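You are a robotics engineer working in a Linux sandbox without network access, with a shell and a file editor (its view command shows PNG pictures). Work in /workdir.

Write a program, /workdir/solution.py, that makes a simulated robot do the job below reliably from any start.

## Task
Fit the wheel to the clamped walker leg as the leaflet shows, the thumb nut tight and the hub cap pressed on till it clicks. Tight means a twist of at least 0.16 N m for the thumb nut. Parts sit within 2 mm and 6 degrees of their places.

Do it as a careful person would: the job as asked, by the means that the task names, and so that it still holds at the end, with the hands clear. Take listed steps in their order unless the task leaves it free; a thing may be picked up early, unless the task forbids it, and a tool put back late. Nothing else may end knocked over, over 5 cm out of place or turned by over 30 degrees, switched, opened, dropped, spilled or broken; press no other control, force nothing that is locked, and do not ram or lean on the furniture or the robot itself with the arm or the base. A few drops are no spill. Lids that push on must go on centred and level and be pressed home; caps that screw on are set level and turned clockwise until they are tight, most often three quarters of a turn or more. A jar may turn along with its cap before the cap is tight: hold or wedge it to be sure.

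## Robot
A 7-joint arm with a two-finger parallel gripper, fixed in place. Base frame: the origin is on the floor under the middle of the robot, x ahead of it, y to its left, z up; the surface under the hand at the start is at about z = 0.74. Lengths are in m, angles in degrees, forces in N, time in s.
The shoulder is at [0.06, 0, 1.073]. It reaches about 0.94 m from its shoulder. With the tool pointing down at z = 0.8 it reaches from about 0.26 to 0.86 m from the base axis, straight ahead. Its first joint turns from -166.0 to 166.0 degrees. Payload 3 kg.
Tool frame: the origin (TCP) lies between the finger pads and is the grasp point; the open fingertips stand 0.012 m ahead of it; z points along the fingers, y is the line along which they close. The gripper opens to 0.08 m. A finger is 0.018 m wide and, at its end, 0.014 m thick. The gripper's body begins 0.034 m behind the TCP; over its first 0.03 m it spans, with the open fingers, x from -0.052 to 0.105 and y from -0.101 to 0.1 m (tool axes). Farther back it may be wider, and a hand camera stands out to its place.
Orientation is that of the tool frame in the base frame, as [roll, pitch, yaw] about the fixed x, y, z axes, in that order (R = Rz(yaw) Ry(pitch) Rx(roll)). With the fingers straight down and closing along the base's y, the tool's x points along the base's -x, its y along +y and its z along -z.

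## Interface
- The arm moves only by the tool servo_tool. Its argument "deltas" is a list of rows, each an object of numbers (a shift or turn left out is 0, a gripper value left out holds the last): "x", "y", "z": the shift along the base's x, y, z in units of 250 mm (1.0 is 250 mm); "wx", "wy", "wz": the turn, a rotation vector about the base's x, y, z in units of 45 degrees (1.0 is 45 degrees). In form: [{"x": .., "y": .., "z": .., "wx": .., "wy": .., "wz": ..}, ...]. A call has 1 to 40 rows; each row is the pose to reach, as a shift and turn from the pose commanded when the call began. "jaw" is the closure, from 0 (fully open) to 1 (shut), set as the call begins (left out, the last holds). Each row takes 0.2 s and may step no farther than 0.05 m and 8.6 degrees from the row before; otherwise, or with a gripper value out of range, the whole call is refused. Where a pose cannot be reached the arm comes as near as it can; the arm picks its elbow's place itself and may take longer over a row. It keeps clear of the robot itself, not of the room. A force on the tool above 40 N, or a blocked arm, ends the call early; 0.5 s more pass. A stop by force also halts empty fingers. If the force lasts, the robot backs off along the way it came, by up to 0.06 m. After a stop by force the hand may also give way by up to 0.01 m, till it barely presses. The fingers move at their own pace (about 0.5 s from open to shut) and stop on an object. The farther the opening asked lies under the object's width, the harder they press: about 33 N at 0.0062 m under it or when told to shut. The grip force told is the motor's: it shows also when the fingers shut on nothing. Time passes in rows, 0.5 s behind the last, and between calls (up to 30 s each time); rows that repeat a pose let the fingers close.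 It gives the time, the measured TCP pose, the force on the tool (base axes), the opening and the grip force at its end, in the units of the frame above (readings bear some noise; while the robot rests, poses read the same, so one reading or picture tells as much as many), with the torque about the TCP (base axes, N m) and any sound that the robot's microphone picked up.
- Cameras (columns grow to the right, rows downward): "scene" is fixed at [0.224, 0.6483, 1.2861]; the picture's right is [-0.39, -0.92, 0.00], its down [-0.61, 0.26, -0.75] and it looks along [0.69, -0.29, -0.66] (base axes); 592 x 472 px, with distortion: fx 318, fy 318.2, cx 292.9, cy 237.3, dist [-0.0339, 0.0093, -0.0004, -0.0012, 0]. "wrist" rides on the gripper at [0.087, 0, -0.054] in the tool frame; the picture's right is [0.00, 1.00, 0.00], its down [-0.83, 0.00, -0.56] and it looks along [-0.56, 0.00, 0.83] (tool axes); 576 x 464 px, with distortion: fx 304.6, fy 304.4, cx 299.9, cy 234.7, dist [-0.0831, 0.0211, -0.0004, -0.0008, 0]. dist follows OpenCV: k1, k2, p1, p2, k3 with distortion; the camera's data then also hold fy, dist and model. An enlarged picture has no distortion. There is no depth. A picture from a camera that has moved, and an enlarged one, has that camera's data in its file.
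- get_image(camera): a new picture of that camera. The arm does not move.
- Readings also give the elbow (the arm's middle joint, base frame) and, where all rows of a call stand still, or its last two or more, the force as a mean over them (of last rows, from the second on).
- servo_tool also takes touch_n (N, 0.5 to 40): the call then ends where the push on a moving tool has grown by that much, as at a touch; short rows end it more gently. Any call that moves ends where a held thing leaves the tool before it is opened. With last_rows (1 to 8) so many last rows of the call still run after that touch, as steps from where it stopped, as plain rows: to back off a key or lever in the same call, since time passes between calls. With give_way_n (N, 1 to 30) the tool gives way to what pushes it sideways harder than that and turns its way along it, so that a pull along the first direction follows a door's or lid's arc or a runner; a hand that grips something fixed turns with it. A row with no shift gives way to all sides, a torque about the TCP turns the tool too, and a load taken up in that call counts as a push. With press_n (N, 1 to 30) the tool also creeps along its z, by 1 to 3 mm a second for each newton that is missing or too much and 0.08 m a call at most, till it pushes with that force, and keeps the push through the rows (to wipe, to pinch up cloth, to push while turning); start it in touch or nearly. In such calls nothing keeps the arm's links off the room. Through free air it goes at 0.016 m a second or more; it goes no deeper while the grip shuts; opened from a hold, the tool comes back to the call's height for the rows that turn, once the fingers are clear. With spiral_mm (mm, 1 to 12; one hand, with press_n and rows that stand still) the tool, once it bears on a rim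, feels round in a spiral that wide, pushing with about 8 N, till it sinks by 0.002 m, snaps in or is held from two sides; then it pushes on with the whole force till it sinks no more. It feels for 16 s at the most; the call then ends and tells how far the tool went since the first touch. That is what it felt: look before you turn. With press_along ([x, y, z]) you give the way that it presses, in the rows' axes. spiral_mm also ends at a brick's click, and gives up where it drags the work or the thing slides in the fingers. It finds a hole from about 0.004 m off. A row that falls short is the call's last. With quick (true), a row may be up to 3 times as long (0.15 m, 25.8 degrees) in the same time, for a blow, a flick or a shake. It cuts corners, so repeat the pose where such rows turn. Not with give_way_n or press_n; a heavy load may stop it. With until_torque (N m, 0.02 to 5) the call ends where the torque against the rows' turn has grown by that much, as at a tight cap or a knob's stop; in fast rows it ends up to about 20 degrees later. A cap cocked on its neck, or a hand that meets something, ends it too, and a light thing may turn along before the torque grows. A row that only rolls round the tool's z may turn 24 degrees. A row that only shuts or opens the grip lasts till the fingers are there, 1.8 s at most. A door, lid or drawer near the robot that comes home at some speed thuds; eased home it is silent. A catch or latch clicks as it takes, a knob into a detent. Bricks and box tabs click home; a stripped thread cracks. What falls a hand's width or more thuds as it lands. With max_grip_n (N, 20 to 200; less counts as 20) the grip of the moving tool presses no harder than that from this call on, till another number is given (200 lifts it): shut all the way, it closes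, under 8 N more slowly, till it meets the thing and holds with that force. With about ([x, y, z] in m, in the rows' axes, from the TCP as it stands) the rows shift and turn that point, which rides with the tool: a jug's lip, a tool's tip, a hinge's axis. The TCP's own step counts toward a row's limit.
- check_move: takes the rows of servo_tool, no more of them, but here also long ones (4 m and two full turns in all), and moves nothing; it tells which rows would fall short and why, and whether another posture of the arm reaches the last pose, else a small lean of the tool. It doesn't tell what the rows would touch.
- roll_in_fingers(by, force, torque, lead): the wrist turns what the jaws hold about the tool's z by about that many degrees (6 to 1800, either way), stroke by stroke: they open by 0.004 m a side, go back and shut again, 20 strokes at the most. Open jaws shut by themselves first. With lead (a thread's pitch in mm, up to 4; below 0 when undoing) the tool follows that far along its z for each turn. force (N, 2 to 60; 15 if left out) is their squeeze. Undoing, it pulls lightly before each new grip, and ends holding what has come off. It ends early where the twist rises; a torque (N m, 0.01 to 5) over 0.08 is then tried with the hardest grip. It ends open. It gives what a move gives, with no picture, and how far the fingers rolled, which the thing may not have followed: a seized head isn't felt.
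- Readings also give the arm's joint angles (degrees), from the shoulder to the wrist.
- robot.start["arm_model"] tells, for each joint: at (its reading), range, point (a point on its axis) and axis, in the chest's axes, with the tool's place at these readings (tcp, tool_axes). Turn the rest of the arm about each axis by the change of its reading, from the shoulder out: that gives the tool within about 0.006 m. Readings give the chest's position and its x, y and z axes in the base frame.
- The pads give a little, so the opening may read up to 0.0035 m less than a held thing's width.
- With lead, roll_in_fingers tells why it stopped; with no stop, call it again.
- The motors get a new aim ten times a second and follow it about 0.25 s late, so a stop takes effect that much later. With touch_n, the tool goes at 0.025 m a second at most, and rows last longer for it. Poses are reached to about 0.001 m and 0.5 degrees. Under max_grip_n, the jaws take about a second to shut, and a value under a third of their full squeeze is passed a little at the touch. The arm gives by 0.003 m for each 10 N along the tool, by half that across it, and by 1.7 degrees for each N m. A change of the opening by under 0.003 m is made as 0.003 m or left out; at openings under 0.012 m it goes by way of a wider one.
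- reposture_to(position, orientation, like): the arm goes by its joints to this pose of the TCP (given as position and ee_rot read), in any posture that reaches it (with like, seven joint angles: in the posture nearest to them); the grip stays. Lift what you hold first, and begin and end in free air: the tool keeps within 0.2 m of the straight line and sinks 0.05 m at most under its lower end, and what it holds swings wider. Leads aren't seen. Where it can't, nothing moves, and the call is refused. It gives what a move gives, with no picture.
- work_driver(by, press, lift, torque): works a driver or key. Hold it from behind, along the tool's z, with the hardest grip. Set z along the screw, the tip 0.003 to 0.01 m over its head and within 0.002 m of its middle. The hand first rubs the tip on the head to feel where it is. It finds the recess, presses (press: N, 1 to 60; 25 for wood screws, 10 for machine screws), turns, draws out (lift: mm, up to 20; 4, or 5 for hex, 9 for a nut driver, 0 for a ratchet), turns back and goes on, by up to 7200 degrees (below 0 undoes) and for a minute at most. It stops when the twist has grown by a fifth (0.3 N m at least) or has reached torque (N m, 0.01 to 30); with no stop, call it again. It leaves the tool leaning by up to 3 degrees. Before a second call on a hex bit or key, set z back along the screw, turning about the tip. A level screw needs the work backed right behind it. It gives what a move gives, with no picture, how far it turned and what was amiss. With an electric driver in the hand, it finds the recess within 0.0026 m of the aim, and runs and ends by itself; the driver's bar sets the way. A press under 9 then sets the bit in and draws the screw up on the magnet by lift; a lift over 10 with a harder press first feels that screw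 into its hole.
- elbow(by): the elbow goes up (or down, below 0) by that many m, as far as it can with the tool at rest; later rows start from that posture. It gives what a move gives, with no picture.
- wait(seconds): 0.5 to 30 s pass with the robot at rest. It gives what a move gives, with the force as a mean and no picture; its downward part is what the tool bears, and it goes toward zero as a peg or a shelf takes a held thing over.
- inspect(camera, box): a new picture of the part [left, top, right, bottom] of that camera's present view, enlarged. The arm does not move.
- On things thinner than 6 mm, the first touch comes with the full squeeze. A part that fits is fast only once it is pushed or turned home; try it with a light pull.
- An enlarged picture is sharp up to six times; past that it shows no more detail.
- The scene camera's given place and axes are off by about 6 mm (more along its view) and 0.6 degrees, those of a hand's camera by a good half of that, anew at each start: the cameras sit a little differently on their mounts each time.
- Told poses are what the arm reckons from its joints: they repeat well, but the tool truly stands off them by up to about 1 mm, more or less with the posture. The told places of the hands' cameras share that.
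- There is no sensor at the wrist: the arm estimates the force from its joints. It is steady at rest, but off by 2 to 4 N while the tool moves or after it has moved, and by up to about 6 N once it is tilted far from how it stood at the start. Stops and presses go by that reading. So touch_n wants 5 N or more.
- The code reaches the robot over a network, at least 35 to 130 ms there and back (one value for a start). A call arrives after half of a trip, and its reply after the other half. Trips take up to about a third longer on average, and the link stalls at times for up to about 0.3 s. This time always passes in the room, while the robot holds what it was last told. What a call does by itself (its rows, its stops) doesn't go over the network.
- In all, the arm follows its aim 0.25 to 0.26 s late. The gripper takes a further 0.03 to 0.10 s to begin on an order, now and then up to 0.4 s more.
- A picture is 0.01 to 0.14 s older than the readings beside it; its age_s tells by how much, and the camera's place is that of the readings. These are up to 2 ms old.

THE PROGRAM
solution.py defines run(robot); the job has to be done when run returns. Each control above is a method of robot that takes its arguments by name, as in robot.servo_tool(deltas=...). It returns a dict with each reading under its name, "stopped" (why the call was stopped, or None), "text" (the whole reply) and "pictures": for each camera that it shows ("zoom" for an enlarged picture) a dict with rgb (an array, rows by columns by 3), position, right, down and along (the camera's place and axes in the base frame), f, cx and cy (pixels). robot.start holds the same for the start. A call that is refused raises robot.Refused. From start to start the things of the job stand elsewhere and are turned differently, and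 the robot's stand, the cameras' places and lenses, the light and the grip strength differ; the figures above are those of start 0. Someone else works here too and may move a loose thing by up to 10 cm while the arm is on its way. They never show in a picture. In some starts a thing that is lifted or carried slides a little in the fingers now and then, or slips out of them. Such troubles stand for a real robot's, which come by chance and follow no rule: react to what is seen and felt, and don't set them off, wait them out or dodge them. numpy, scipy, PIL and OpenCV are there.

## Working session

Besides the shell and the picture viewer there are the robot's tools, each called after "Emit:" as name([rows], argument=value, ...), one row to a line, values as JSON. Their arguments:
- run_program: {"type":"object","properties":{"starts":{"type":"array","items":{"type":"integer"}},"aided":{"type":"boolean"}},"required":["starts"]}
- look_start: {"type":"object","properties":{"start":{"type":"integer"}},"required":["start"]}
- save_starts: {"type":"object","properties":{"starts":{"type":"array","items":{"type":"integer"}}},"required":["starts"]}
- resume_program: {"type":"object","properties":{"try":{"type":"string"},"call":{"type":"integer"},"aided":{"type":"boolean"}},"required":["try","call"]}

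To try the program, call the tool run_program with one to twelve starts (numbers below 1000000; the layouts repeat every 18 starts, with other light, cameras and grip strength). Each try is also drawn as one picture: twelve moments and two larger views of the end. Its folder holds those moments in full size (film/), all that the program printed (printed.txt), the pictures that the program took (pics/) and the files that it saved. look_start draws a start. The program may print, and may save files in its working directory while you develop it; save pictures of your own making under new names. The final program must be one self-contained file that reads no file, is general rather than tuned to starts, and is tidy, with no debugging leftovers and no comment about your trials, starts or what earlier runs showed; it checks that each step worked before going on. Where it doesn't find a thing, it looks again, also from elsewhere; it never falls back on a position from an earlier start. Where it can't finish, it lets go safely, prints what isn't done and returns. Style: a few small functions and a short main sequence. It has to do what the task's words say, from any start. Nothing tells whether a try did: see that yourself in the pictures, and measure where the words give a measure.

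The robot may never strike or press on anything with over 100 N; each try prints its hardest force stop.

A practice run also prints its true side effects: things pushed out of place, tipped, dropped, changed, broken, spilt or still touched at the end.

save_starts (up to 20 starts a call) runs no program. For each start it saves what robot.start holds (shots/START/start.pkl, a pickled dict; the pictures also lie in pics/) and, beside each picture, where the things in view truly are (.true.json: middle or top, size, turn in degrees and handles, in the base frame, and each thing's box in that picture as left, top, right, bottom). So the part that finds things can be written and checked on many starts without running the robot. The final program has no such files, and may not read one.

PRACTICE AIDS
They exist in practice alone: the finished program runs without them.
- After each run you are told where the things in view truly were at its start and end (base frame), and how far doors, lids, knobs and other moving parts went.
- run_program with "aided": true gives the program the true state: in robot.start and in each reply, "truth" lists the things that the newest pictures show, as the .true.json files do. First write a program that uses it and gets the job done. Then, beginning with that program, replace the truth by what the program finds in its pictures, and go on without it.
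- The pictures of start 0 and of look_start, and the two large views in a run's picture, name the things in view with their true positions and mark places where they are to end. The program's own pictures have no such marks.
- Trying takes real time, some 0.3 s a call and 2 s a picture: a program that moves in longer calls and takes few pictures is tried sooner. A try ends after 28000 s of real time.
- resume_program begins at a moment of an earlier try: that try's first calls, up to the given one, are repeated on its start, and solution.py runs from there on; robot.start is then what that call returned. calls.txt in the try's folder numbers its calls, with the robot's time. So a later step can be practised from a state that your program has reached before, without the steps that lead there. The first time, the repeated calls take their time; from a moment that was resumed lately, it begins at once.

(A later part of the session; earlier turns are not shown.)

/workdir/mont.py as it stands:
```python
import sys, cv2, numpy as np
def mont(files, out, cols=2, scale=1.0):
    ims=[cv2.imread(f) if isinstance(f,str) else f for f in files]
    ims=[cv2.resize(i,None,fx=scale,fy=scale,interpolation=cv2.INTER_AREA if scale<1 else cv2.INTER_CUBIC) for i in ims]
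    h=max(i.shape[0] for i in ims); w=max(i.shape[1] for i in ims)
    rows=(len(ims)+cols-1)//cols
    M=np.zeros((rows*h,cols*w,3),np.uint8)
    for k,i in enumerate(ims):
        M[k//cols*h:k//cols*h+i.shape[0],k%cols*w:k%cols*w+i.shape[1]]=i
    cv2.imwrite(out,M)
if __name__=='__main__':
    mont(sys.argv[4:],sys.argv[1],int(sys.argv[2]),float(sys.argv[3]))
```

```bash
cd /workdir && ls runs/011_start0 runs/011_start0/pics | head -50; cat runs/011_start0/printed.txt; cat runs/011_start5/printed.txt; cat lay.py; python3 lay.py | head -60
```

```text
runs/011_start0:
calls.txt
film
film.png
log.pkl
pics
printed.txt
solution.py

runs/011_start0/pics:
000_scene.json
000_scene.png
000_wrist.json
000_wrist.png
002_wrist.json
002_wrist.png
005_zoom.json
005_zoom.png
006_zoom.json
006_zoom.png
007_zoom.json
007_zoom.png
008_zoom.json
008_zoom.png
009_zoom.json
009_zoom.png
010_zoom.json
010_zoom.png
013_zoom.json
013_zoom.png
016_zoom.json
016_zoom.png
021_zoom.json
021_zoom.png
026_zoom.json
026_zoom.png
031_zoom.json
031_zoom.png
036_zoom.json
036_zoom.png
038_zoom.json
038_zoom.png
041_zoom.json
041_zoom.png
044_zoom.json
044_zoom.png
049_zoom.json
049_zoom.png
054_zoom.json
054_zoom.png
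board [0.5276 0.4226 0.749 ] -1.2722218725854067e-14
spacer sleeve [[0.5288, 0.392, 0.763], [0.6224, 0.3386, 0.763], [0.6224, 0.242, 0.763]]
bearing [[0.4562, 0.2246, 0.763], [0.53, 0.2252, 0.763], [0.5228, 0.323, 0.763]]
wheel [[0.5216, 0.6336, 0.783], [0.5136, 0.3336, 0.783], [0.5076, 0.4996, 0.783]]
washer [[0.4562, 0.299, 0.758], [0.4538, 0.2906, 0.758]]
thumb nut [[0.455, 0.3002, 0.762], [0.5174, 0.5054, 0.762], [0.4556, 0.2252, 0.762]]
hub cap [[0.5252, 0.3248, 0.7602], [0.5294, 0.2312, 0.7602], [0.4514, 0.2288, 0.7602]]
mount [ 0.0866 -0.001  -0.0522] [ 0.0877 -0.0016 -0.0548] [0.5276 0.4226 0.75  ]
[0.6126 0.4426 0.865 ]
[(np.float32(0.62516207), array([0.6148, 0.4411, 0.865 ])), (np.float32(0.18347771), array([0.6078, 0.4461, 0.865 ])), (np.float32(0.1520584), array([0.6103, 0.4531, 0.865 ]))] [Sighting(centre=array([0.6147, 0.441 , 0.865 ]), axis=array([-0.0007, -0.0004,  1.    ]), quality=np.float64(0.4820295983086681)), Sighting(centre=array([0.6078, 0.4462, 0.8652]), axis=array([ 0.0002, -0.0002,  1.    ]), quality=np.float64(0.18046709129511676)), Sighting(centre=array([0.6099, 0.4531, 0.8658]), axis=array([ 0.0011, -0.0002,  1.    ]), quality=np.float64(0.2076271186440678))]
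axle [0.6147 0.441  0.865 ]
spacer sleeve Sighting(centre=array([0.5289, 0.3893, 0.7636]), axis=array([0.0052, 0.0052, 1.    ]), quality=np.float64(0.5622119815668203))
bearing Sighting(centre=array([0.4551, 0.2209, 0.7633]), axis=array([0.0004, 0.0019, 1.    ]), quality=np.float64(0.9722222222222222))
wheel Sighting(centre=array([0.5211, 0.631 , 0.7843]), axis=array([-0.0074,  0.0019,  1.    ]), quality=np.float64(0.625))
washer Sighting(centre=array([0.4549, 0.296 , 0.7597]), axis=array([0.0015, 0.0045, 1.    ]), quality=np.float64(0.7111111111111111))
thumb nut None
hub cap None
{'stopped': None, 'text': 'every row is in reach', 'every row is in reach': '', 'pictures': {}}
pictures 21 cpu 21.3 wall 54
board [ 0.6684 -0.147   0.749 ] -45.0
spacer sleeve [[0.6638, -0.1356, 0.763], [0.6756, -0.2722, 0.763], [0.6065, -0.3414, 0.763]]
bearing [[0.4762, -0.2349, 0.763], [0.5288, -0.2875, 0.763], [0.7053, -0.1212, 0.763]]
wheel [[0.8007, 0.0319, 0.783], [0.5885, -0.1378, 0.783], [0.5313, -0.1725, 0.783]]
washer [[0.5297, -0.1823, 0.758], [0.5908, -0.1449, 0.758]]
thumb nut [[0.5297, -0.1806, 0.762], [0.5904, -0.1436, 0.762], [0.8114, 0.035, 0.762]]
hub cap [[0.7134, -0.1182, 0.7602], [0.5335, -0.282, 0.7602], [0.4822, -0.2306, 0.7602]]
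mount [ 0.0871 -0.0008 -0.052 ] [ 0.0874 -0.0025 -0.0527] [ 0.6684 -0.147   0.7503]
[ 0.7427 -0.193   0.8653]
[(np.float32(0.60100275), array([ 0.7457, -0.1948,  0.8653]))] [Sighting(centre=array([ 0.7459, -0.1949,  0.8647]), axis=array([-0.0001, -0.0015,  1.    ]), quality=np.float64(0.5116279069767442))]
axle [ 0.7459 -0.1949  0.8647]
spacer sleeve Sighting(centre=array([ 0.6643, -0.1377,  0.7638]), axis=array([ 0.0106, -0.0041,  0.9999]), quality=np.float64(0.6036866359447005))
bearing Sighting(centre=array([ 0.4772, -0.2373,  0.7638]), axis=array([ 0.0002, -0.0035,  1.    ]), quality=np.float64(1.0))
wheel Sighting(centre=array([0.8007, 0.0304, 0.7836]), axis=array([-0.0017, -0.0022,  1.    ]), quality=np.float64(0.7472222222222222))
washer Sighting(centre=array([ 0.53  , -0.1846,  0.7594]), axis=array([0.0117, 0.0013, 0.9999]), quality=np.float64(0.6666666666666666))
thumb nut None
hub cap Sighting(centre=array([ 0.7142, -0.1208,  0.7611]), axis=array([-0.0006, -0.003 ,  1.    ]), quality=np.float64(0.9606299212598425))
{'stopped': None, 'text': 'every row is in reach', 'every row is in reach': '', 'pictures': {}}
pictures 21 cpu 21.2 wall 53
import json,pickle,numpy as np
for s in range(18):
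    st=pickle.load(open(f'shots/{s}/start.pkl','rb'))
    T={}
    for c in ('scene','wrist'):
        for t in json.load(open(f'shots/{s}/pics/000_{c}.true.json'))['things']:
            T[(t['name'],tuple(t['centre']))]=t
    print(s,st['position'],st['ee_rot'],st['joint angles'],'chest',st['chest position'], 'scene',st['pictures']['scene']['position'])
    w=st['pictures']['wrist']; print('   wrist',w['f'],w['cx'],w['cy'],w['rgb'].shape,w['position'],w['along'],w.get('dist'))
    print('   ','; '.join(f"{k[0].split()[-1]} {k[1][0]:.3f},{k[1][1]:.3f},{k[1][2]:.3f} y{t['yaw']:.0f}" for k,t in T.items() if k[0] in('spacer sleeve','wheel bearing','walker wheel','brass washer','thumb nut','hub cap','clamped walker leg','wheel kit board')))
print(st['arm_model'])
0 [0.4557, 0.2937, 1.0671] [180.0, 0.1, -179.9] [36.5, -9.1, 0.0, 129.6, 0.0, 59.4, 36.5] chest [0.0001, 0.0001, 1.073] scene [0.224  0.6483 1.2861]
   wrist 304.6 299.9 234.7 (464, 576, 3) [0.369  0.2925 1.1191] [ 0.5639  0.0023 -0.8259] [-0.0831  0.0211 -0.0004 -0.0008  0.    ]
    sleeve 0.529,0.388,0.756 y49; bearing 0.455,0.220,0.759 y-90; wheel 0.522,0.630,0.766 y-5; bearing 0.530,0.220,0.759 y-90; washer 0.455,0.295,0.758 y-90; nut 0.518,0.502,0.755 y47; cap 0.525,0.320,0.757 y-90; leg 0.615,0.333,0.806 y-90; board 0.530,0.420,0.750 y-90
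1 [0.1751, 0.3708, 1.1078] [-180.0, 0.0, -180.0] [71.8, -29.9, 0.8, 142.7, 0.5, 67.1, 72.3] chest [0.0, -0.0002, 1.073] scene [ 0.3979 -0.6446  1.4488]
   wrist 304.6 299.9 234.7 (464, 576, 3) [0.0887 0.3705 1.1586] [ 0.562   0.0022 -0.8271] [-0.0831  0.0211 -0.0004 -0.0008  0.    ]
    sleeve 0.332,0.473,0.756 y-135; bearing 0.355,0.270,0.759 y-90; wheel 0.394,0.659,0.766 y139; bearing 0.430,0.270,0.759 y-90; washer 0.355,0.345,0.758 y-90; nut 0.400,0.452,0.755 y137; cap 0.425,0.370,0.757 y-90
2 [0.0118, 0.4182, 1.0905] [-180.0, 0.0, -180.0] [57.8, -28.3, 35.0, 139.1, 17.4, 65.8, 82.1] chest [-0.0001, 0.0001, 1.0731] scene [ 0.3982 -0.6458  1.4466]
   wrist 304.6 299.9 234.7 (464, 576, 3) [-0.0749  0.4187  1.143 ] [ 5.619e-01  7.000e-04 -8.272e-01] [-0.0831  0.0211 -0.0004 -0.0008  0.    ]
    sleeve 0.440,0.470,0.756 y-131; bearing 0.405,0.220,0.759 y-90; wheel 0.411,0.609,0.766 y-162; bearing 0.480,0.220,0.759 y-90; washer 0.405,0.295,0.758 y-90; nut 0.379,0.369,0.755 y142; cap 0.441,0.392,0.757 y-162
3 [0.1653, 0.4994, 1.0258] [180.0, 0.0, -180.0] [77.6, -3.3, 0.5, 129.6, 0.0, 53.7, 78.1] chest [0.0001, 0.0001, 1.073] scene [0.3983 0.6478 1.2852]
   wrist 304.6 299.9 234.7 (464, 576, 3) [0.0781 0.4988 1.0777] [ 5.621e-01  6.000e-04 -8.271e-01] [-0.0831  0.0211 -0.0004 -0.0008  0.    ]
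    sleeve 0.450,0.546,0.756 y-179; bearing 0.355,0.370,0.759 y-90; wheel 0.329,0.746,0.766 y160; bearing 0.430,0.370,0.759 y-90; washer 0.355,0.445,0.758 y-90; nut 0.385,0.529,0.755 y-63; cap 0.427,0.617,0.757 y128; board 0.430,0.570,0.750 y-90; leg 0.515,0.482,0.806 y-90
4 [0.4242, -0.0131, 1.0328] [-180.0, -0.1, -179.9] [-1.0, -30.1, -1.0, 154.3, -0.7, 55.9, -1.6] chest [-0.0, -0.0, 1.0731] scene [0.2229 0.6479 1.4458]
   wrist 304.6 299.9 234.7 (464, 576, 3) [ 0.3369 -0.0132  1.0852] [ 5.610e-01  8.000e-04 -8.278e-01] [-0.0831  0.0211 -0.0004 -0.0008  0.    ]
    sleeve 0.439,0.433,0.756 y121; bearing 0.455,0.270,0.759 y-90; wheel 0.469,0.597,0.766 y-86; bearing 0.530,0.270,0.759 y-90; washer 0.455,0.345,0.758 y-90; nut 0.497,0.396,0.755 y-108; cap 0.542,0.477,0.757 y2
5 [0.3978, -0.2773, 1.0396] [180.0, 0.0, 179.9] [9.0, -24.4, -46.2, 141.1, -20.5, 58.0, -23.3] chest [0.0, 0.0001, 1.0732] scene [0.2235 0.4962 1.2876]
   wrist 304.6 299.9 234.7 (464, 576, 3) [ 0.3107 -0.2779  1.0916] [ 5.619e-01 -8.000e-04 -8.272e-01] [-0.0831  0.0211 -0.0004 -0.0008  0.    ]
    sleeve 0.665,-0.137,0.756 y-133; bearing 0.477,-0.237,0.759 y-135; wheel 0.801,0.030,0.766 y-81; bearing 0.530,-0.290,0.759 y-135; washer 0.530,-0.184,0.758 y-135; nut 0.591,-0.146,0.755 y163; cap 0.714,-0.120,0.757 y129; leg 0.670,-0.270,0.806 y-135; board 0.672,-0.148,0.750 y-135
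6 [0.3568, 0.3287, 1.0534] [-180.0, 0.0, -180.0] [47.7, -16.8, 0.2, 139.6, 0.1, 57.1, 47.8] chest [0.0001, 0.0001, 1.0732] scene [0.2231 0.6476 1.2861]
   wrist 304.6 299.9 234.7 (464, 576, 3) [0.2712 0.3293 1.1056] [ 5.625e-01  2.000e-04 -8.268e-01] [-0.0831  0.0211 -0.0004 -0.0008  0.    ]
    sleeve 0.380,0.449,0.756 y-17; bearing 0.405,0.220,0.759 y-90; wheel 0.505,0.608,0.766 y-136; bearing 0.480,0.220,0.759 y-90; washer 0.405,0.295,0.758 y-90; nut 0.444,0.409,0.755 y132; cap 0.470,0.476,0.757 y133; board 0.480,0.420,0.750 y-90; leg 0.565,0.332,0.806 y-90
7 [0.3746, 0.3011, 1.0607] [-180.0, 0.0, -180.0] [43.7, -18.6, 0.0, 140.2, 0.0, 58.4, 43.7] chest [-0.0002, -0.0001, 1.073] scene [ 0.0549 -0.4969  1.4493]
   wrist 304.6 299.9 234.7 (464, 576, 3) [0.2879 0.3019 1.1132] [ 5.612e-01 -7.000e-04 -8.277e-01] [-0.0831  0.0211 -0.0004 -0.0008  0.    ]
    sleeve 0.489,0.441,0.756 y-110; bearing 0.405,0.220,0.759 y-90; wheel 0.415,0.565,0.766 y-34; bearing 0.480,0.220,0.759 y-90; washer 0.405,0.295,0.758 y-90; nut 0.411,0.342,0.755 y-177; cap 0.487,0.335,0.757 y-56; leg 0.565,0.333,0.806 y-90; board 0.480,0.420,0.750 y-90
8 [0.2089, 0.3871, 1.0776] [-180.0, 0.0, 180.0] [68.2, -23.4, 0.7, 142.0, 0.3, 61.4, 68.7] chest [0.0, -0.0, 1.073] scene [0.3984 0.6467 1.2859]
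   wrist 304.6 299.9 234.7 (464, 576, 3) [0.1231 0.3874 1.1296] [ 5.614e-01 -3.000e-04 -8.275e-01] [-0.0831  0.0211 -0.0004 -0.0008  0.    ]
    sleeve 0.392,0.336,0.756 y55; bearing 0.405,0.170,0.759 y-90; wheel 0.372,0.545,0.766 y62; bearing 0.480,0.170,0.759 y-90; washer 0.405,0.245,0.758 y-90; nut 0.454,0.331,0.755 y130; cap 0.468,0.423,0.757 y66; board 0.480,0.370,0.750 y-90
9 [0.4298, 0.2248, 1.0437] [-180.0, 0.0, 180.0] [29.7, -17.9, 1.5, 142.2, 0.6, 55.8, 30.9] chest [-0.0, -0.0, 1.0731] scene [0.2224 0.4997 1.445 ]
   wrist 304.6 299.9 234.7 (464, 576, 3) [0.3423 0.2248 1.0962] [ 0.5612 -0.001  -0.8277] [-0.0831  0.0211 -0.0004 -0.0008  0.    ]
    sleeve 0.433,0.449,0.756 y-169; bearing 0.555,0.230,0.759 y-45; wheel 0.385,0.562,0.766 y-67; bearing 0.608,0.283,0.759 y-45; washer 0.502,0.283,0.758 y-45; nut 0.426,0.319,0.755 y61; cap 0.489,0.413,0.757 y-76; board 0.467,0.424,0.750 y-45; leg 0.589,0.422,0.806 y-45
10 [0.29, 0.479, 1.1056] [179.9, 0.0, 180.0] [62.2, -4.2, 2.1, 118.3, 0.2, 65.8, 64.2] chest [0.0001, 0.0, 1.073] scene [0.0535 0.6473 1.286 ]
   wrist 304.6 299.9 234.7 (464, 576, 3) [0.2043 0.4793 1.158 ] [ 0.5617  0.0013 -0.8273] [-0.0831  0.0211 -0.0004 -0.0008  0.    ]
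    sleeve 0.391,0.424,0.756 y100; bearing 0.355,0.220,0.759 y-90; wheel 0.420,0.622,0.766 y-109; bearing 0.430,0.220,0.759 y-90; washer 0.355,0.295,0.758 y-90; nut 0.402,0.475,0.755 y85; cap 0.425,0.320,0.757 y-90; board 0.430,0.420,0.750 y-90; leg 0.515,0.332,0.806 y-90
11 [0.3314, 0.3678, 1.0791] [180.0, 0.0, 180.0] [53.4, -15.9, 0.1, 134.7, 0.1, 61.1, 53.5] chest [-0.0001, -0.0, 1.0731] scene [0.0543 0.648  1.2866]
   wrist 304.6 299.9 234.7 (464, 576, 3) [0.2459 0.3674 1.1314] [ 0.5609 -0.0012 -0.8279] [-0.0831  0.0211 -0.0004 -0.0008  0.    ]
    sleeve 0.580,0.423,0.756 y142; bearing 0.505,0.220,0.759 y-90; wheel 0.483,0.528,0.766 y178; bearing 0.580,0.220,0.759 y-90; washer 0.505,0.295,0.758 y-90; nut 0.505,0.427,0.755 y54; cap 0.575,0.320,0.757 y-90; board 0.580,0.420,0.750 y-90
12 [0.248, 0.4508, 1.0113] [180.0, 0.0, -179.9] [65.7, -5.8, 1.7, 134.8, 0.2, 51.0, 67.2] chest [-0.0001, -0.0, 1.073] scene [ 0.0506 -0.6452  1.4472]
   wrist 304.6 299.9 234.7 (464, 576, 3) [0.1617 0.4512 1.0634] [ 5.614e-01  2.000e-04 -8.276e-01] [-0.0831  0.0211 -0.0004 -0.0008  0.    ]
    sleeve 0.530,0.580,0.756 y-91; bearing 0.455,0.320,0.759 y-90; wheel 0.457,0.693,0.766 y6; bearing 0.530,0.320,0.759 y-90; washer 0.455,0.395,0.758 y-90; nut 0.472,0.456,0.755 y77; cap 0.527,0.499,0.757 y73; board 0.530,0.520,0.750 y-90; leg 0.615,0.433,0.806 y-90
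13 [0.5459, 0.021, 1.1043] [180.0, -0.1, -180.0] [1.9, -11.9, 0.5, 126.9, 0.1, 65.0, 2.4] chest [0.0001, 0.0001, 1.0731] scene [0.2238 0.6463 1.4479]
   wrist 304.6 299.9 234.7 (464, 576, 3) [0.4584 0.0213 1.1567] [ 0.5622 -0.001  -0.827 ] [-0.0831  0.0211 -0.0004 -0.0008  0.    ]
    sleeve 0.731,0.102,0.756 y-27; bearing 0.477,-0.025,0.759 y-135; wheel 0.844,0.196,0.766 y-112; bearing 0.530,-0.078,0.759 y-135; washer 0.530,0.028,0.758 y-135; nut 0.674,0.109,0.755 y135; cap 0.642,0.071,0.757 y136; leg 0.670,-0.058,0.806 y-135; board 0.672,0.063,0.750 y-135
14 [0.3413, 0.4001, 1.0683] [-180.0, 0.0, -180.0] [54.5, -9.7, 0.4, 130.1, 0.1, 59.6, 54.9] chest [0.0, 0.0, 1.0731] scene [ 0.0547 -0.4966  1.4492]
   wrist 304.6 299.9 234.7 (464, 576, 3) [0.255  0.4008 1.1206] [ 0.5626  0.0011 -0.8267] [-0.0831  0.0211 -0.0004 -0.0008  0.    ]
    sleeve 0.545,0.538,0.756 y95; bearing 0.505,0.270,0.759 y-90; wheel 0.504,0.660,0.766 y103; bearing 0.580,0.270,0.759 y-90; washer 0.505,0.345,0.758 y-90; nut 0.548,0.434,0.755 y-171; cap 0.575,0.370,0.757 y-90; board 0.580,0.470,0.750 y-90; leg 0.665,0.382,0.806 y-90
15 [0.505, -0.0772, 1.0384] [180.0, 0.0, 180.0] [-1.9, -14.3, -7.7, 139.4, -2.3, 54.8, -8.1] chest [0.0, -0.0001, 1.073] scene [ 0.0539 -0.6472  1.2871]
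   wrist 304.6 299.9 234.7 (464, 576, 3) [ 0.4193 -0.0776  1.0906] [ 5.622e-01 -2.000e-04 -8.270e-01] [-0.0831  0.0211 -0.0004 -0.0008  0.    ]
    sleeve 0.530,0.406,0.756 y19; bearing 0.555,0.220,0.759 y-90; wheel 0.525,0.626,0.766 y-163; bearing 0.630,0.220,0.759 y-90; washer 0.555,0.295,0.758 y-90; nut 0.621,0.427,0.755 y-167; cap 0.629,0.488,0.757 y141
16 [0.3561, 0.1525, 1.0542] [-180.0, 0.0, -179.9] [25.9, -38.4, 1.2, 156.9, 0.9, 61.6, 26.4] chest [0.0, 0.0001, 1.0732] scene [0.054  0.6476 1.2869]
   wrist 304.6 299.9 234.7 (464, 576, 3) [0.2702 0.1525 1.1064] [ 5.619e-01 -3.000e-04 -8.273e-01] [-0.0831  0.0211 -0.0004 -0.0008  0.    ]
    sleeve 0.500,0.415,0.756 y-23; bearing 0.405,0.170,0.759 y-90; wheel 0.488,0.533,0.766 y-56; bearing 0.480,0.170,0.759 y-90; washer 0.405,0.245,0.758 y-90; nut 0.388,0.321,0.755 y29; cap 0.457,0.329,0.757 y-144; leg 0.565,0.282,0.806 y-90; board 0.480,0.370,0.750 y-90
17 [0.1512, 0.4513, 1.0945] [-180.0, 0.0, -180.0] [77.6, -16.1, 0.9, 132.6, 0.3, 63.4, 78.3] chest [0.0001, 0.0001, 1.0729] scene [0.3982 0.6472 1.2856]
   wrist 304.6 299.9 234.7 (464, 576, 3) [0.0634 0.451  1.1467] [ 5.633e-01  5.000e-04 -8.262e-01] [-0.0831  0.0211 -0.0004 -0.0008  0.    ]
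    sleeve 0.443,0.497,0.756 y7; bearing 0.405,0.270,0.759 y-90; wheel 0.386,0.632,0.766 y-19; bearing 0.480,0.270,0.759 y-90; washer 0.405,0.345,0.758 y-90; nut 0.383,0.466,0.755 y164; cap 0.465,0.444,0.757 y89
{'at': [77.6, -16.05, 0.89, 132.6, 0.29, 63.44, 78.3], 'range': [[-164.0, 164.0], [-99.0, 99.0], [-164.0, 164.0], [6.0, 174.0], [-164.0, 164.0], [-33.0, 179.0], [-209.0, 119.0]], 'point': [[0.06, 0.0, 0.0], [0.06, 0.0, 0.0], [0.0412, -0.0853, 0.3037], [0.057, -0.0076, 0.3265], [0.1335, 0.365, 0.2286], [0.1335, 0.365, 0.2286], [0.1513, 0.4511, 0.1216]], 'axis': [[0.0, 0.0, 1.0], [-0.9767, 0.2147, 0.0], [-0.0594, -0.27, 0.961], [-0.9798, 0.2001, -0.0043], [0.1809, 0.876, -0.4471], [-0.9793, 0.2023, 0.0002], [-0.0002, 0.0001, -1.0]], 'slides': [False, False, False, False, False, False, False], 'tcp': [0.1513, 0.4512, 0.0216], 'tool_axes': [[-1.0, -0.0004, 0.0002], [-0.0005, 1.0, 0.0001], [-0.0002, 0.0001, -1.0]]}
```

View /workdir/start0/pics/000_scene.png

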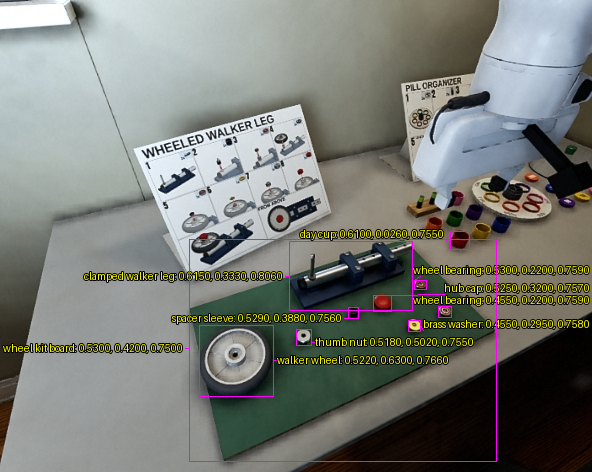

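View /workdir/start0/pics/000_wrist.png

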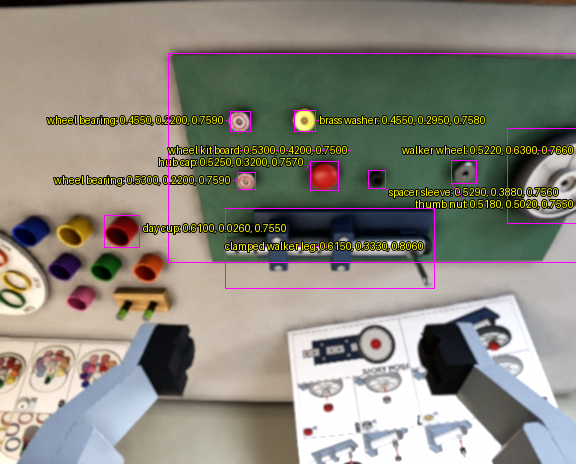

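```bash
cd /workdir && cat > /tmp/leaf.py <<'E'
import pickle,numpy as np,cv2
from scipy.optimize import least_squares
st=pickle.load(open('shots/0/start.pkl','rb'))
def ray(c,u,v):
    p=st['pictures'][c]; K=np.array([[p['f'],0,p['cx']],[0,p['fy'],p['cy']],[0,0,1]])
    x,y=cv2.undistortPoints(np.array([[[u,v]]],float),K,np.array(p['dist']))[0,0]
    return np.array(p['position']), x*np.array(p['right'])+y*np.array(p['down'])+np.array(p['along'])
def onz(c,u,v,z=0.74):
    o,d=ray(c,u,v); return o+d*(z-o[2])/d[2]
bl,br=onz('scene',193,276),onz('scene',330,232)
print(bl,br,onz('wrist',516,295),onz('wrist',288,332))
e=(br-bl)/np.linalg.norm(br-bl)
for b,(u,v) in ((bl,(135,150)),(br,(299,104))):
    o,d=ray('scene',u,v); t=((b-o)@e)/(d@e); print('top',o+t*d)
E
python3 /tmp/leaf.py; python3 mont.py /tmp/m.png 4 0.75 $(for s in 1 3 5 9 12 13 14 16; do echo shots/$s/pics/000_wrist.png; done)
```

```text
[0.7554743  0.67196528 0.74      ] [0.77115471 0.31261374 0.74      ] [0.76304863 0.69143369 0.74      ] [0.8576385  0.27048083 0.74      ]
top [0.2330239  0.64916802 1.28216899]
top [0.96392286 0.32102523 1.01013014]
```

View /tmp/m.png

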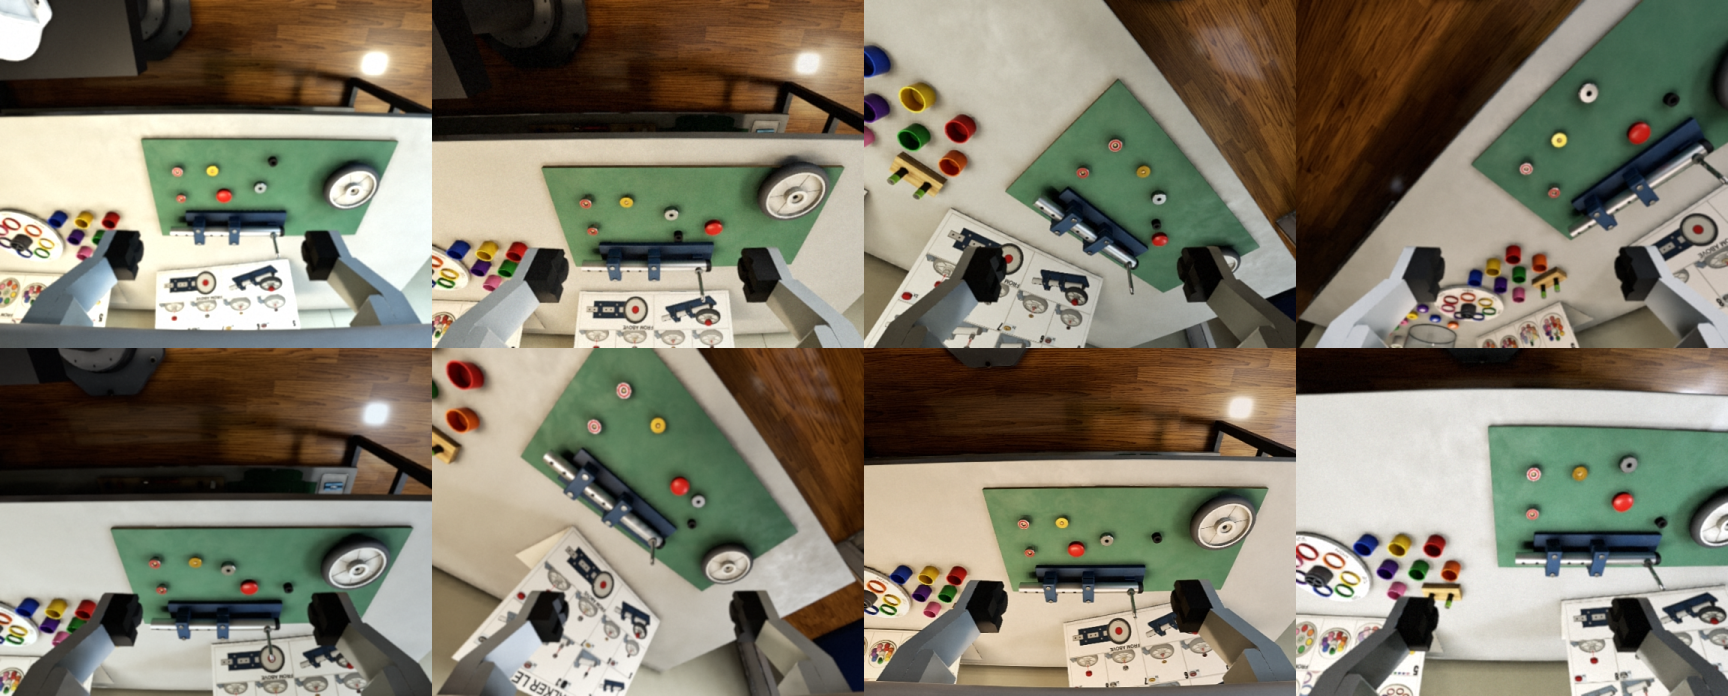

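```bash
cd /workdir && for r in 007 008; do echo == $r; diff <(cat exp_base.py) runs/${r}_start0/solution.py | grep '^>' | cut -c3- | head -70; grep -v '^$' runs/${r}_start0/printed.txt | cut -c1-260 | tail -32; done
```

```text
== 007
def brief(r): print({k:v for k,v in r.items() if k not in('text','pictures','elbow','chest position','chest axes','joint angles')}, r['text'].split('chest axes')[-1].split('\n',1)[-1])
def run(robot):
    a=Arm(robot); a.cR=down(0)
    r=a.take(robot.servo_tool(deltas=[{}]*8,press_n=5)); brief(r)
    for i in range(6):
        r=a.take(robot.roll_in_fingers(by=720,force=15,torque=0.22,lead=1.25)); brief(r); a.zoom('roll',a.p+[0,0,-.005],70)
        if 'twist' in r['text'] or 'tight' in r['text']: break
    a.save()
{'stopped': None, 't': 159.3, 'position': [0.615, 0.441, 0.8782], 'ee_rot': [-180.0, 0.0, -179.7], 'ft_force': [-1.9, -2.5, 4.9], 'mean force': [-1.7, -2.41, 4.5], 'wrist_torque': [0.16, 0.05, 0.02], 'grip_width': 0.0256, 'grasp_force': 33.1, "joints allow a t
{'stopped': None, 't': 207.5, 'position': [0.6146, 0.441, 0.876], 'ee_rot': [179.6, -0.6, 179.5], 'ft_force': [-0.8, -1.8, -1.1], 'mean force': [-0.85, -1.79, -1.38], 'wrist_torque': [0.21, -0.07, -0.08], 'grip_width': 0.0407, 'grasp_force': 0.1, 'fingers roll
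strokes: 5
{'stopped': None, 't': 257.1, 'position': [0.6147, 0.441, 0.8728], 'ee_rot': [178.7, -0.3, 179.5], 'ft_force': [0.1, -0.8, 0.3], 'mean force': [0.06, -0.9, 0.24], 'wrist_torque': [0.12, 0.07, -0.11], 'grip_width': 0.0407, 'grasp_force': 0.1, 'fingers rolled': 
strokes: 5
{'stopped': 'the twist at the wrist rose to the torque asked for', 't': 313.9, 'position': [0.6149, 0.4414, 0.8697], 'ee_rot': [178.9, 0.7, -116.9], 'ft_force': [0.4, -2.3, -1.5], 'mean force': [0.34, -2.2, -1.58], 'wrist_torque': [0.24, 0.1, -0.03], 'grip_wid
strokes: 6
stopped: the twist at the wrist rose to the torque asked for
== 008
def brief(r): print({k:v for k,v in r.items() if k not in('text','pictures','elbow','chest position','chest axes','joint angles')}, r['text'].split('chest axes')[-1].split('\n',1)[-1])
def run(robot):
    a=Arm(robot); y=robot.start['ee_rot'][2]+180
    a.go([AX[0],AX[1],.8697],down(y),hold=2)
    jaw(a,0); brief(a.last)
    for k in range(1,9):
        r=a.go([AX[0],AX[1],.8697],down(y-k*.7),hold=2); print(r['wrist_torque'],r['ee_rot'])
        if abs(r['wrist_torque'][2])>.3: break
    a.go([AX[0],AX[1],.8697],down(y),hold=2); brief(a.last)
    jaw(a,.04)
    a.go([AX[0],AX[1],.91]);a.go([AX[0],AX[1],.91],down(0),hold=2); a.zoom('nut',AX,70)
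    X=[.5253,.3212]; ztcp=.765; R=down(0)
    a.go([X[0],X[1],.91],R,jaw=1-(.05)/.08)
    exact(a,[X[0],X[1],ztcp+.025]); exact(a,[X[0],X[1],ztcp]); jaw(a,0); a.zoom('capgrip',a.p,80)
    a.go([X[0],X[1],.91]); a.go([AX[0],AX[1],.91])
    off=ztcp-.7493
    exact(a,[AX[0],AX[1],.868+off+.004]); a.zoom('above',a.p+[0,0,-.005],80)
    z=a.cp[2]
    for k in range(1,18):
        r=a.go([a.cp[0],a.cp[1],z-k*.002],step=.001,hold=1); print(r['text'].split('chest axes')[-1].split('\n',1)[1:], r['position'])
        if r['ft_force'][2]>27: break
    a.zoom('on',a.p+[0,0,-.005],80)
    a.go(a.p); jaw(a,.05); a.go([AX[0],AX[1],.92]); a.zoom('cap',AX,70)
    a.save()
go [0.6148 0.441  0.8877] err mm [0.2 0.1 0.1] deg [ 0.2 -0.1  0. ] F [-0.3, -2.2, -1.0] w 0.034 32.8 None
go [0.6148 0.441  0.8857] err mm [0.1 0.3 0.1] deg [ 0.2 -0.1  0. ] F [-0.1, -2.0, -0.2] w 0.034 32.6 None
[] [0.6149, 0.4413, 0.8858]
go [0.6148 0.441  0.8837] err mm [0.3 0.1 0. ] deg [ 0.2 -0.1  0. ] F [-0.3, -1.8, 0.1] w 0.034 33.2 None
[] [0.6151, 0.4411, 0.8837]
go [0.6148 0.441  0.8817] err mm [ 0.1  0.1 -0.2] deg [ 0.2 -0.1  0. ] F [-0.6, -1.9, 0.4] w 0.034 33.0 None
[] [0.6149, 0.4411, 0.8815]
go [0.6148 0.441  0.8797] err mm [ 0.  -0.2 -0.1] deg [ 0.2 -0.1  0. ] F [-0.2, -1.6, 0.2] w 0.034 33.2 None
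[] [0.6148, 0.4408, 0.8796]
go [0.6148 0.441  0.8777] err mm [ 0.   0.2 -0.3] deg [ 0.2 -0.1  0. ] F [-0.1, -1.6, 0.5] w 0.034 32.5 None
[] [0.6148, 0.4412, 0.8774]
go [0.6148 0.441  0.8757] err mm [0.  0.3 1.3] deg [ 0.2 -0.1  0. ] F [-0.2, -1.8, 2.7] w 0.034 33.5 None
[] [0.6148, 0.4413, 0.877]
go [0.6148 0.441  0.8737] err mm [0.1 0.4 3.2] deg [ 0.3 -0.2  0. ] F [-1.2, -2.6, 6.5] w 0.034 33.2 None
[] [0.6149, 0.4414, 0.8769]
go [0.6148 0.441  0.8717] err mm [0.  0.4 5.1] deg [ 0.3 -0.2  0. ] F [-2.4, -3.7, 10.0] w 0.034 33.3 None
[] [0.6148, 0.4414, 0.8768]
go [0.6148 0.441  0.8697] err mm [-0.4  0.   6.1] deg [ 0.2 -0.2  0. ] F [-3.0, -4.6, 11.8] w 0.034 33.2 None
['heard: snap'] [0.6144, 0.441, 0.8758]
go [0.6148 0.441  0.8677] err mm [-0.4  0.   8.1] deg [ 0.3 -0.2  0. ] F [-4.1, -5.4, 15.4] w 0.034 32.7 None
[] [0.6144, 0.441, 0.8758]
go [0.6148 0.441  0.8657] err mm [-0.3  0.1 10.1] deg [ 0.3 -0.3  0. ] F [-5.7, -7.0, 19.6] w 0.034 33.1 None
[] [0.6145, 0.4411, 0.8758]
go [0.6148 0.441  0.8637] err mm [-0.3  0.1 12.1] deg [ 0.3 -0.3 -0.1] F [-6.7, -7.6, 22.3] w 0.034 33.0 None
[] [0.6145, 0.4411, 0.8758]
go [0.6148 0.441  0.8617] err mm [-0.2  0.1 14.1] deg [ 0.3 -0.4 -0.1] F [-7.9, -8.6, 25.7] w 0.034 33.1 None
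[] [0.6146, 0.4411, 0.8758]
go [0.6148 0.441  0.8597] err mm [-0.1  0.2 16.1] deg [ 0.3 -0.5 -0.1] F [-9.4, -9.6, 29.3] w 0.034 32.5 None
[] [0.6147, 0.4412, 0.8758]
go [0.6147 0.4412 0.8758] err mm [0.1 0.  0.1] deg [ 0.2 -0.2 -0.1] F [0.5, -1.7, 1.6] w 0.034 33.2 None
jaw 0.05 0.05 0.1 [0.2, -1.8, 0.5] None [0.6148, 0.4412, 0.8758]
go [0.6148 0.441  0.92  ] err mm [0.2 0.  0.2] deg [ 0.2 -0.3 -0.1] F [0.4, -1.2, -2.2] w 0.05 0.1 None
```

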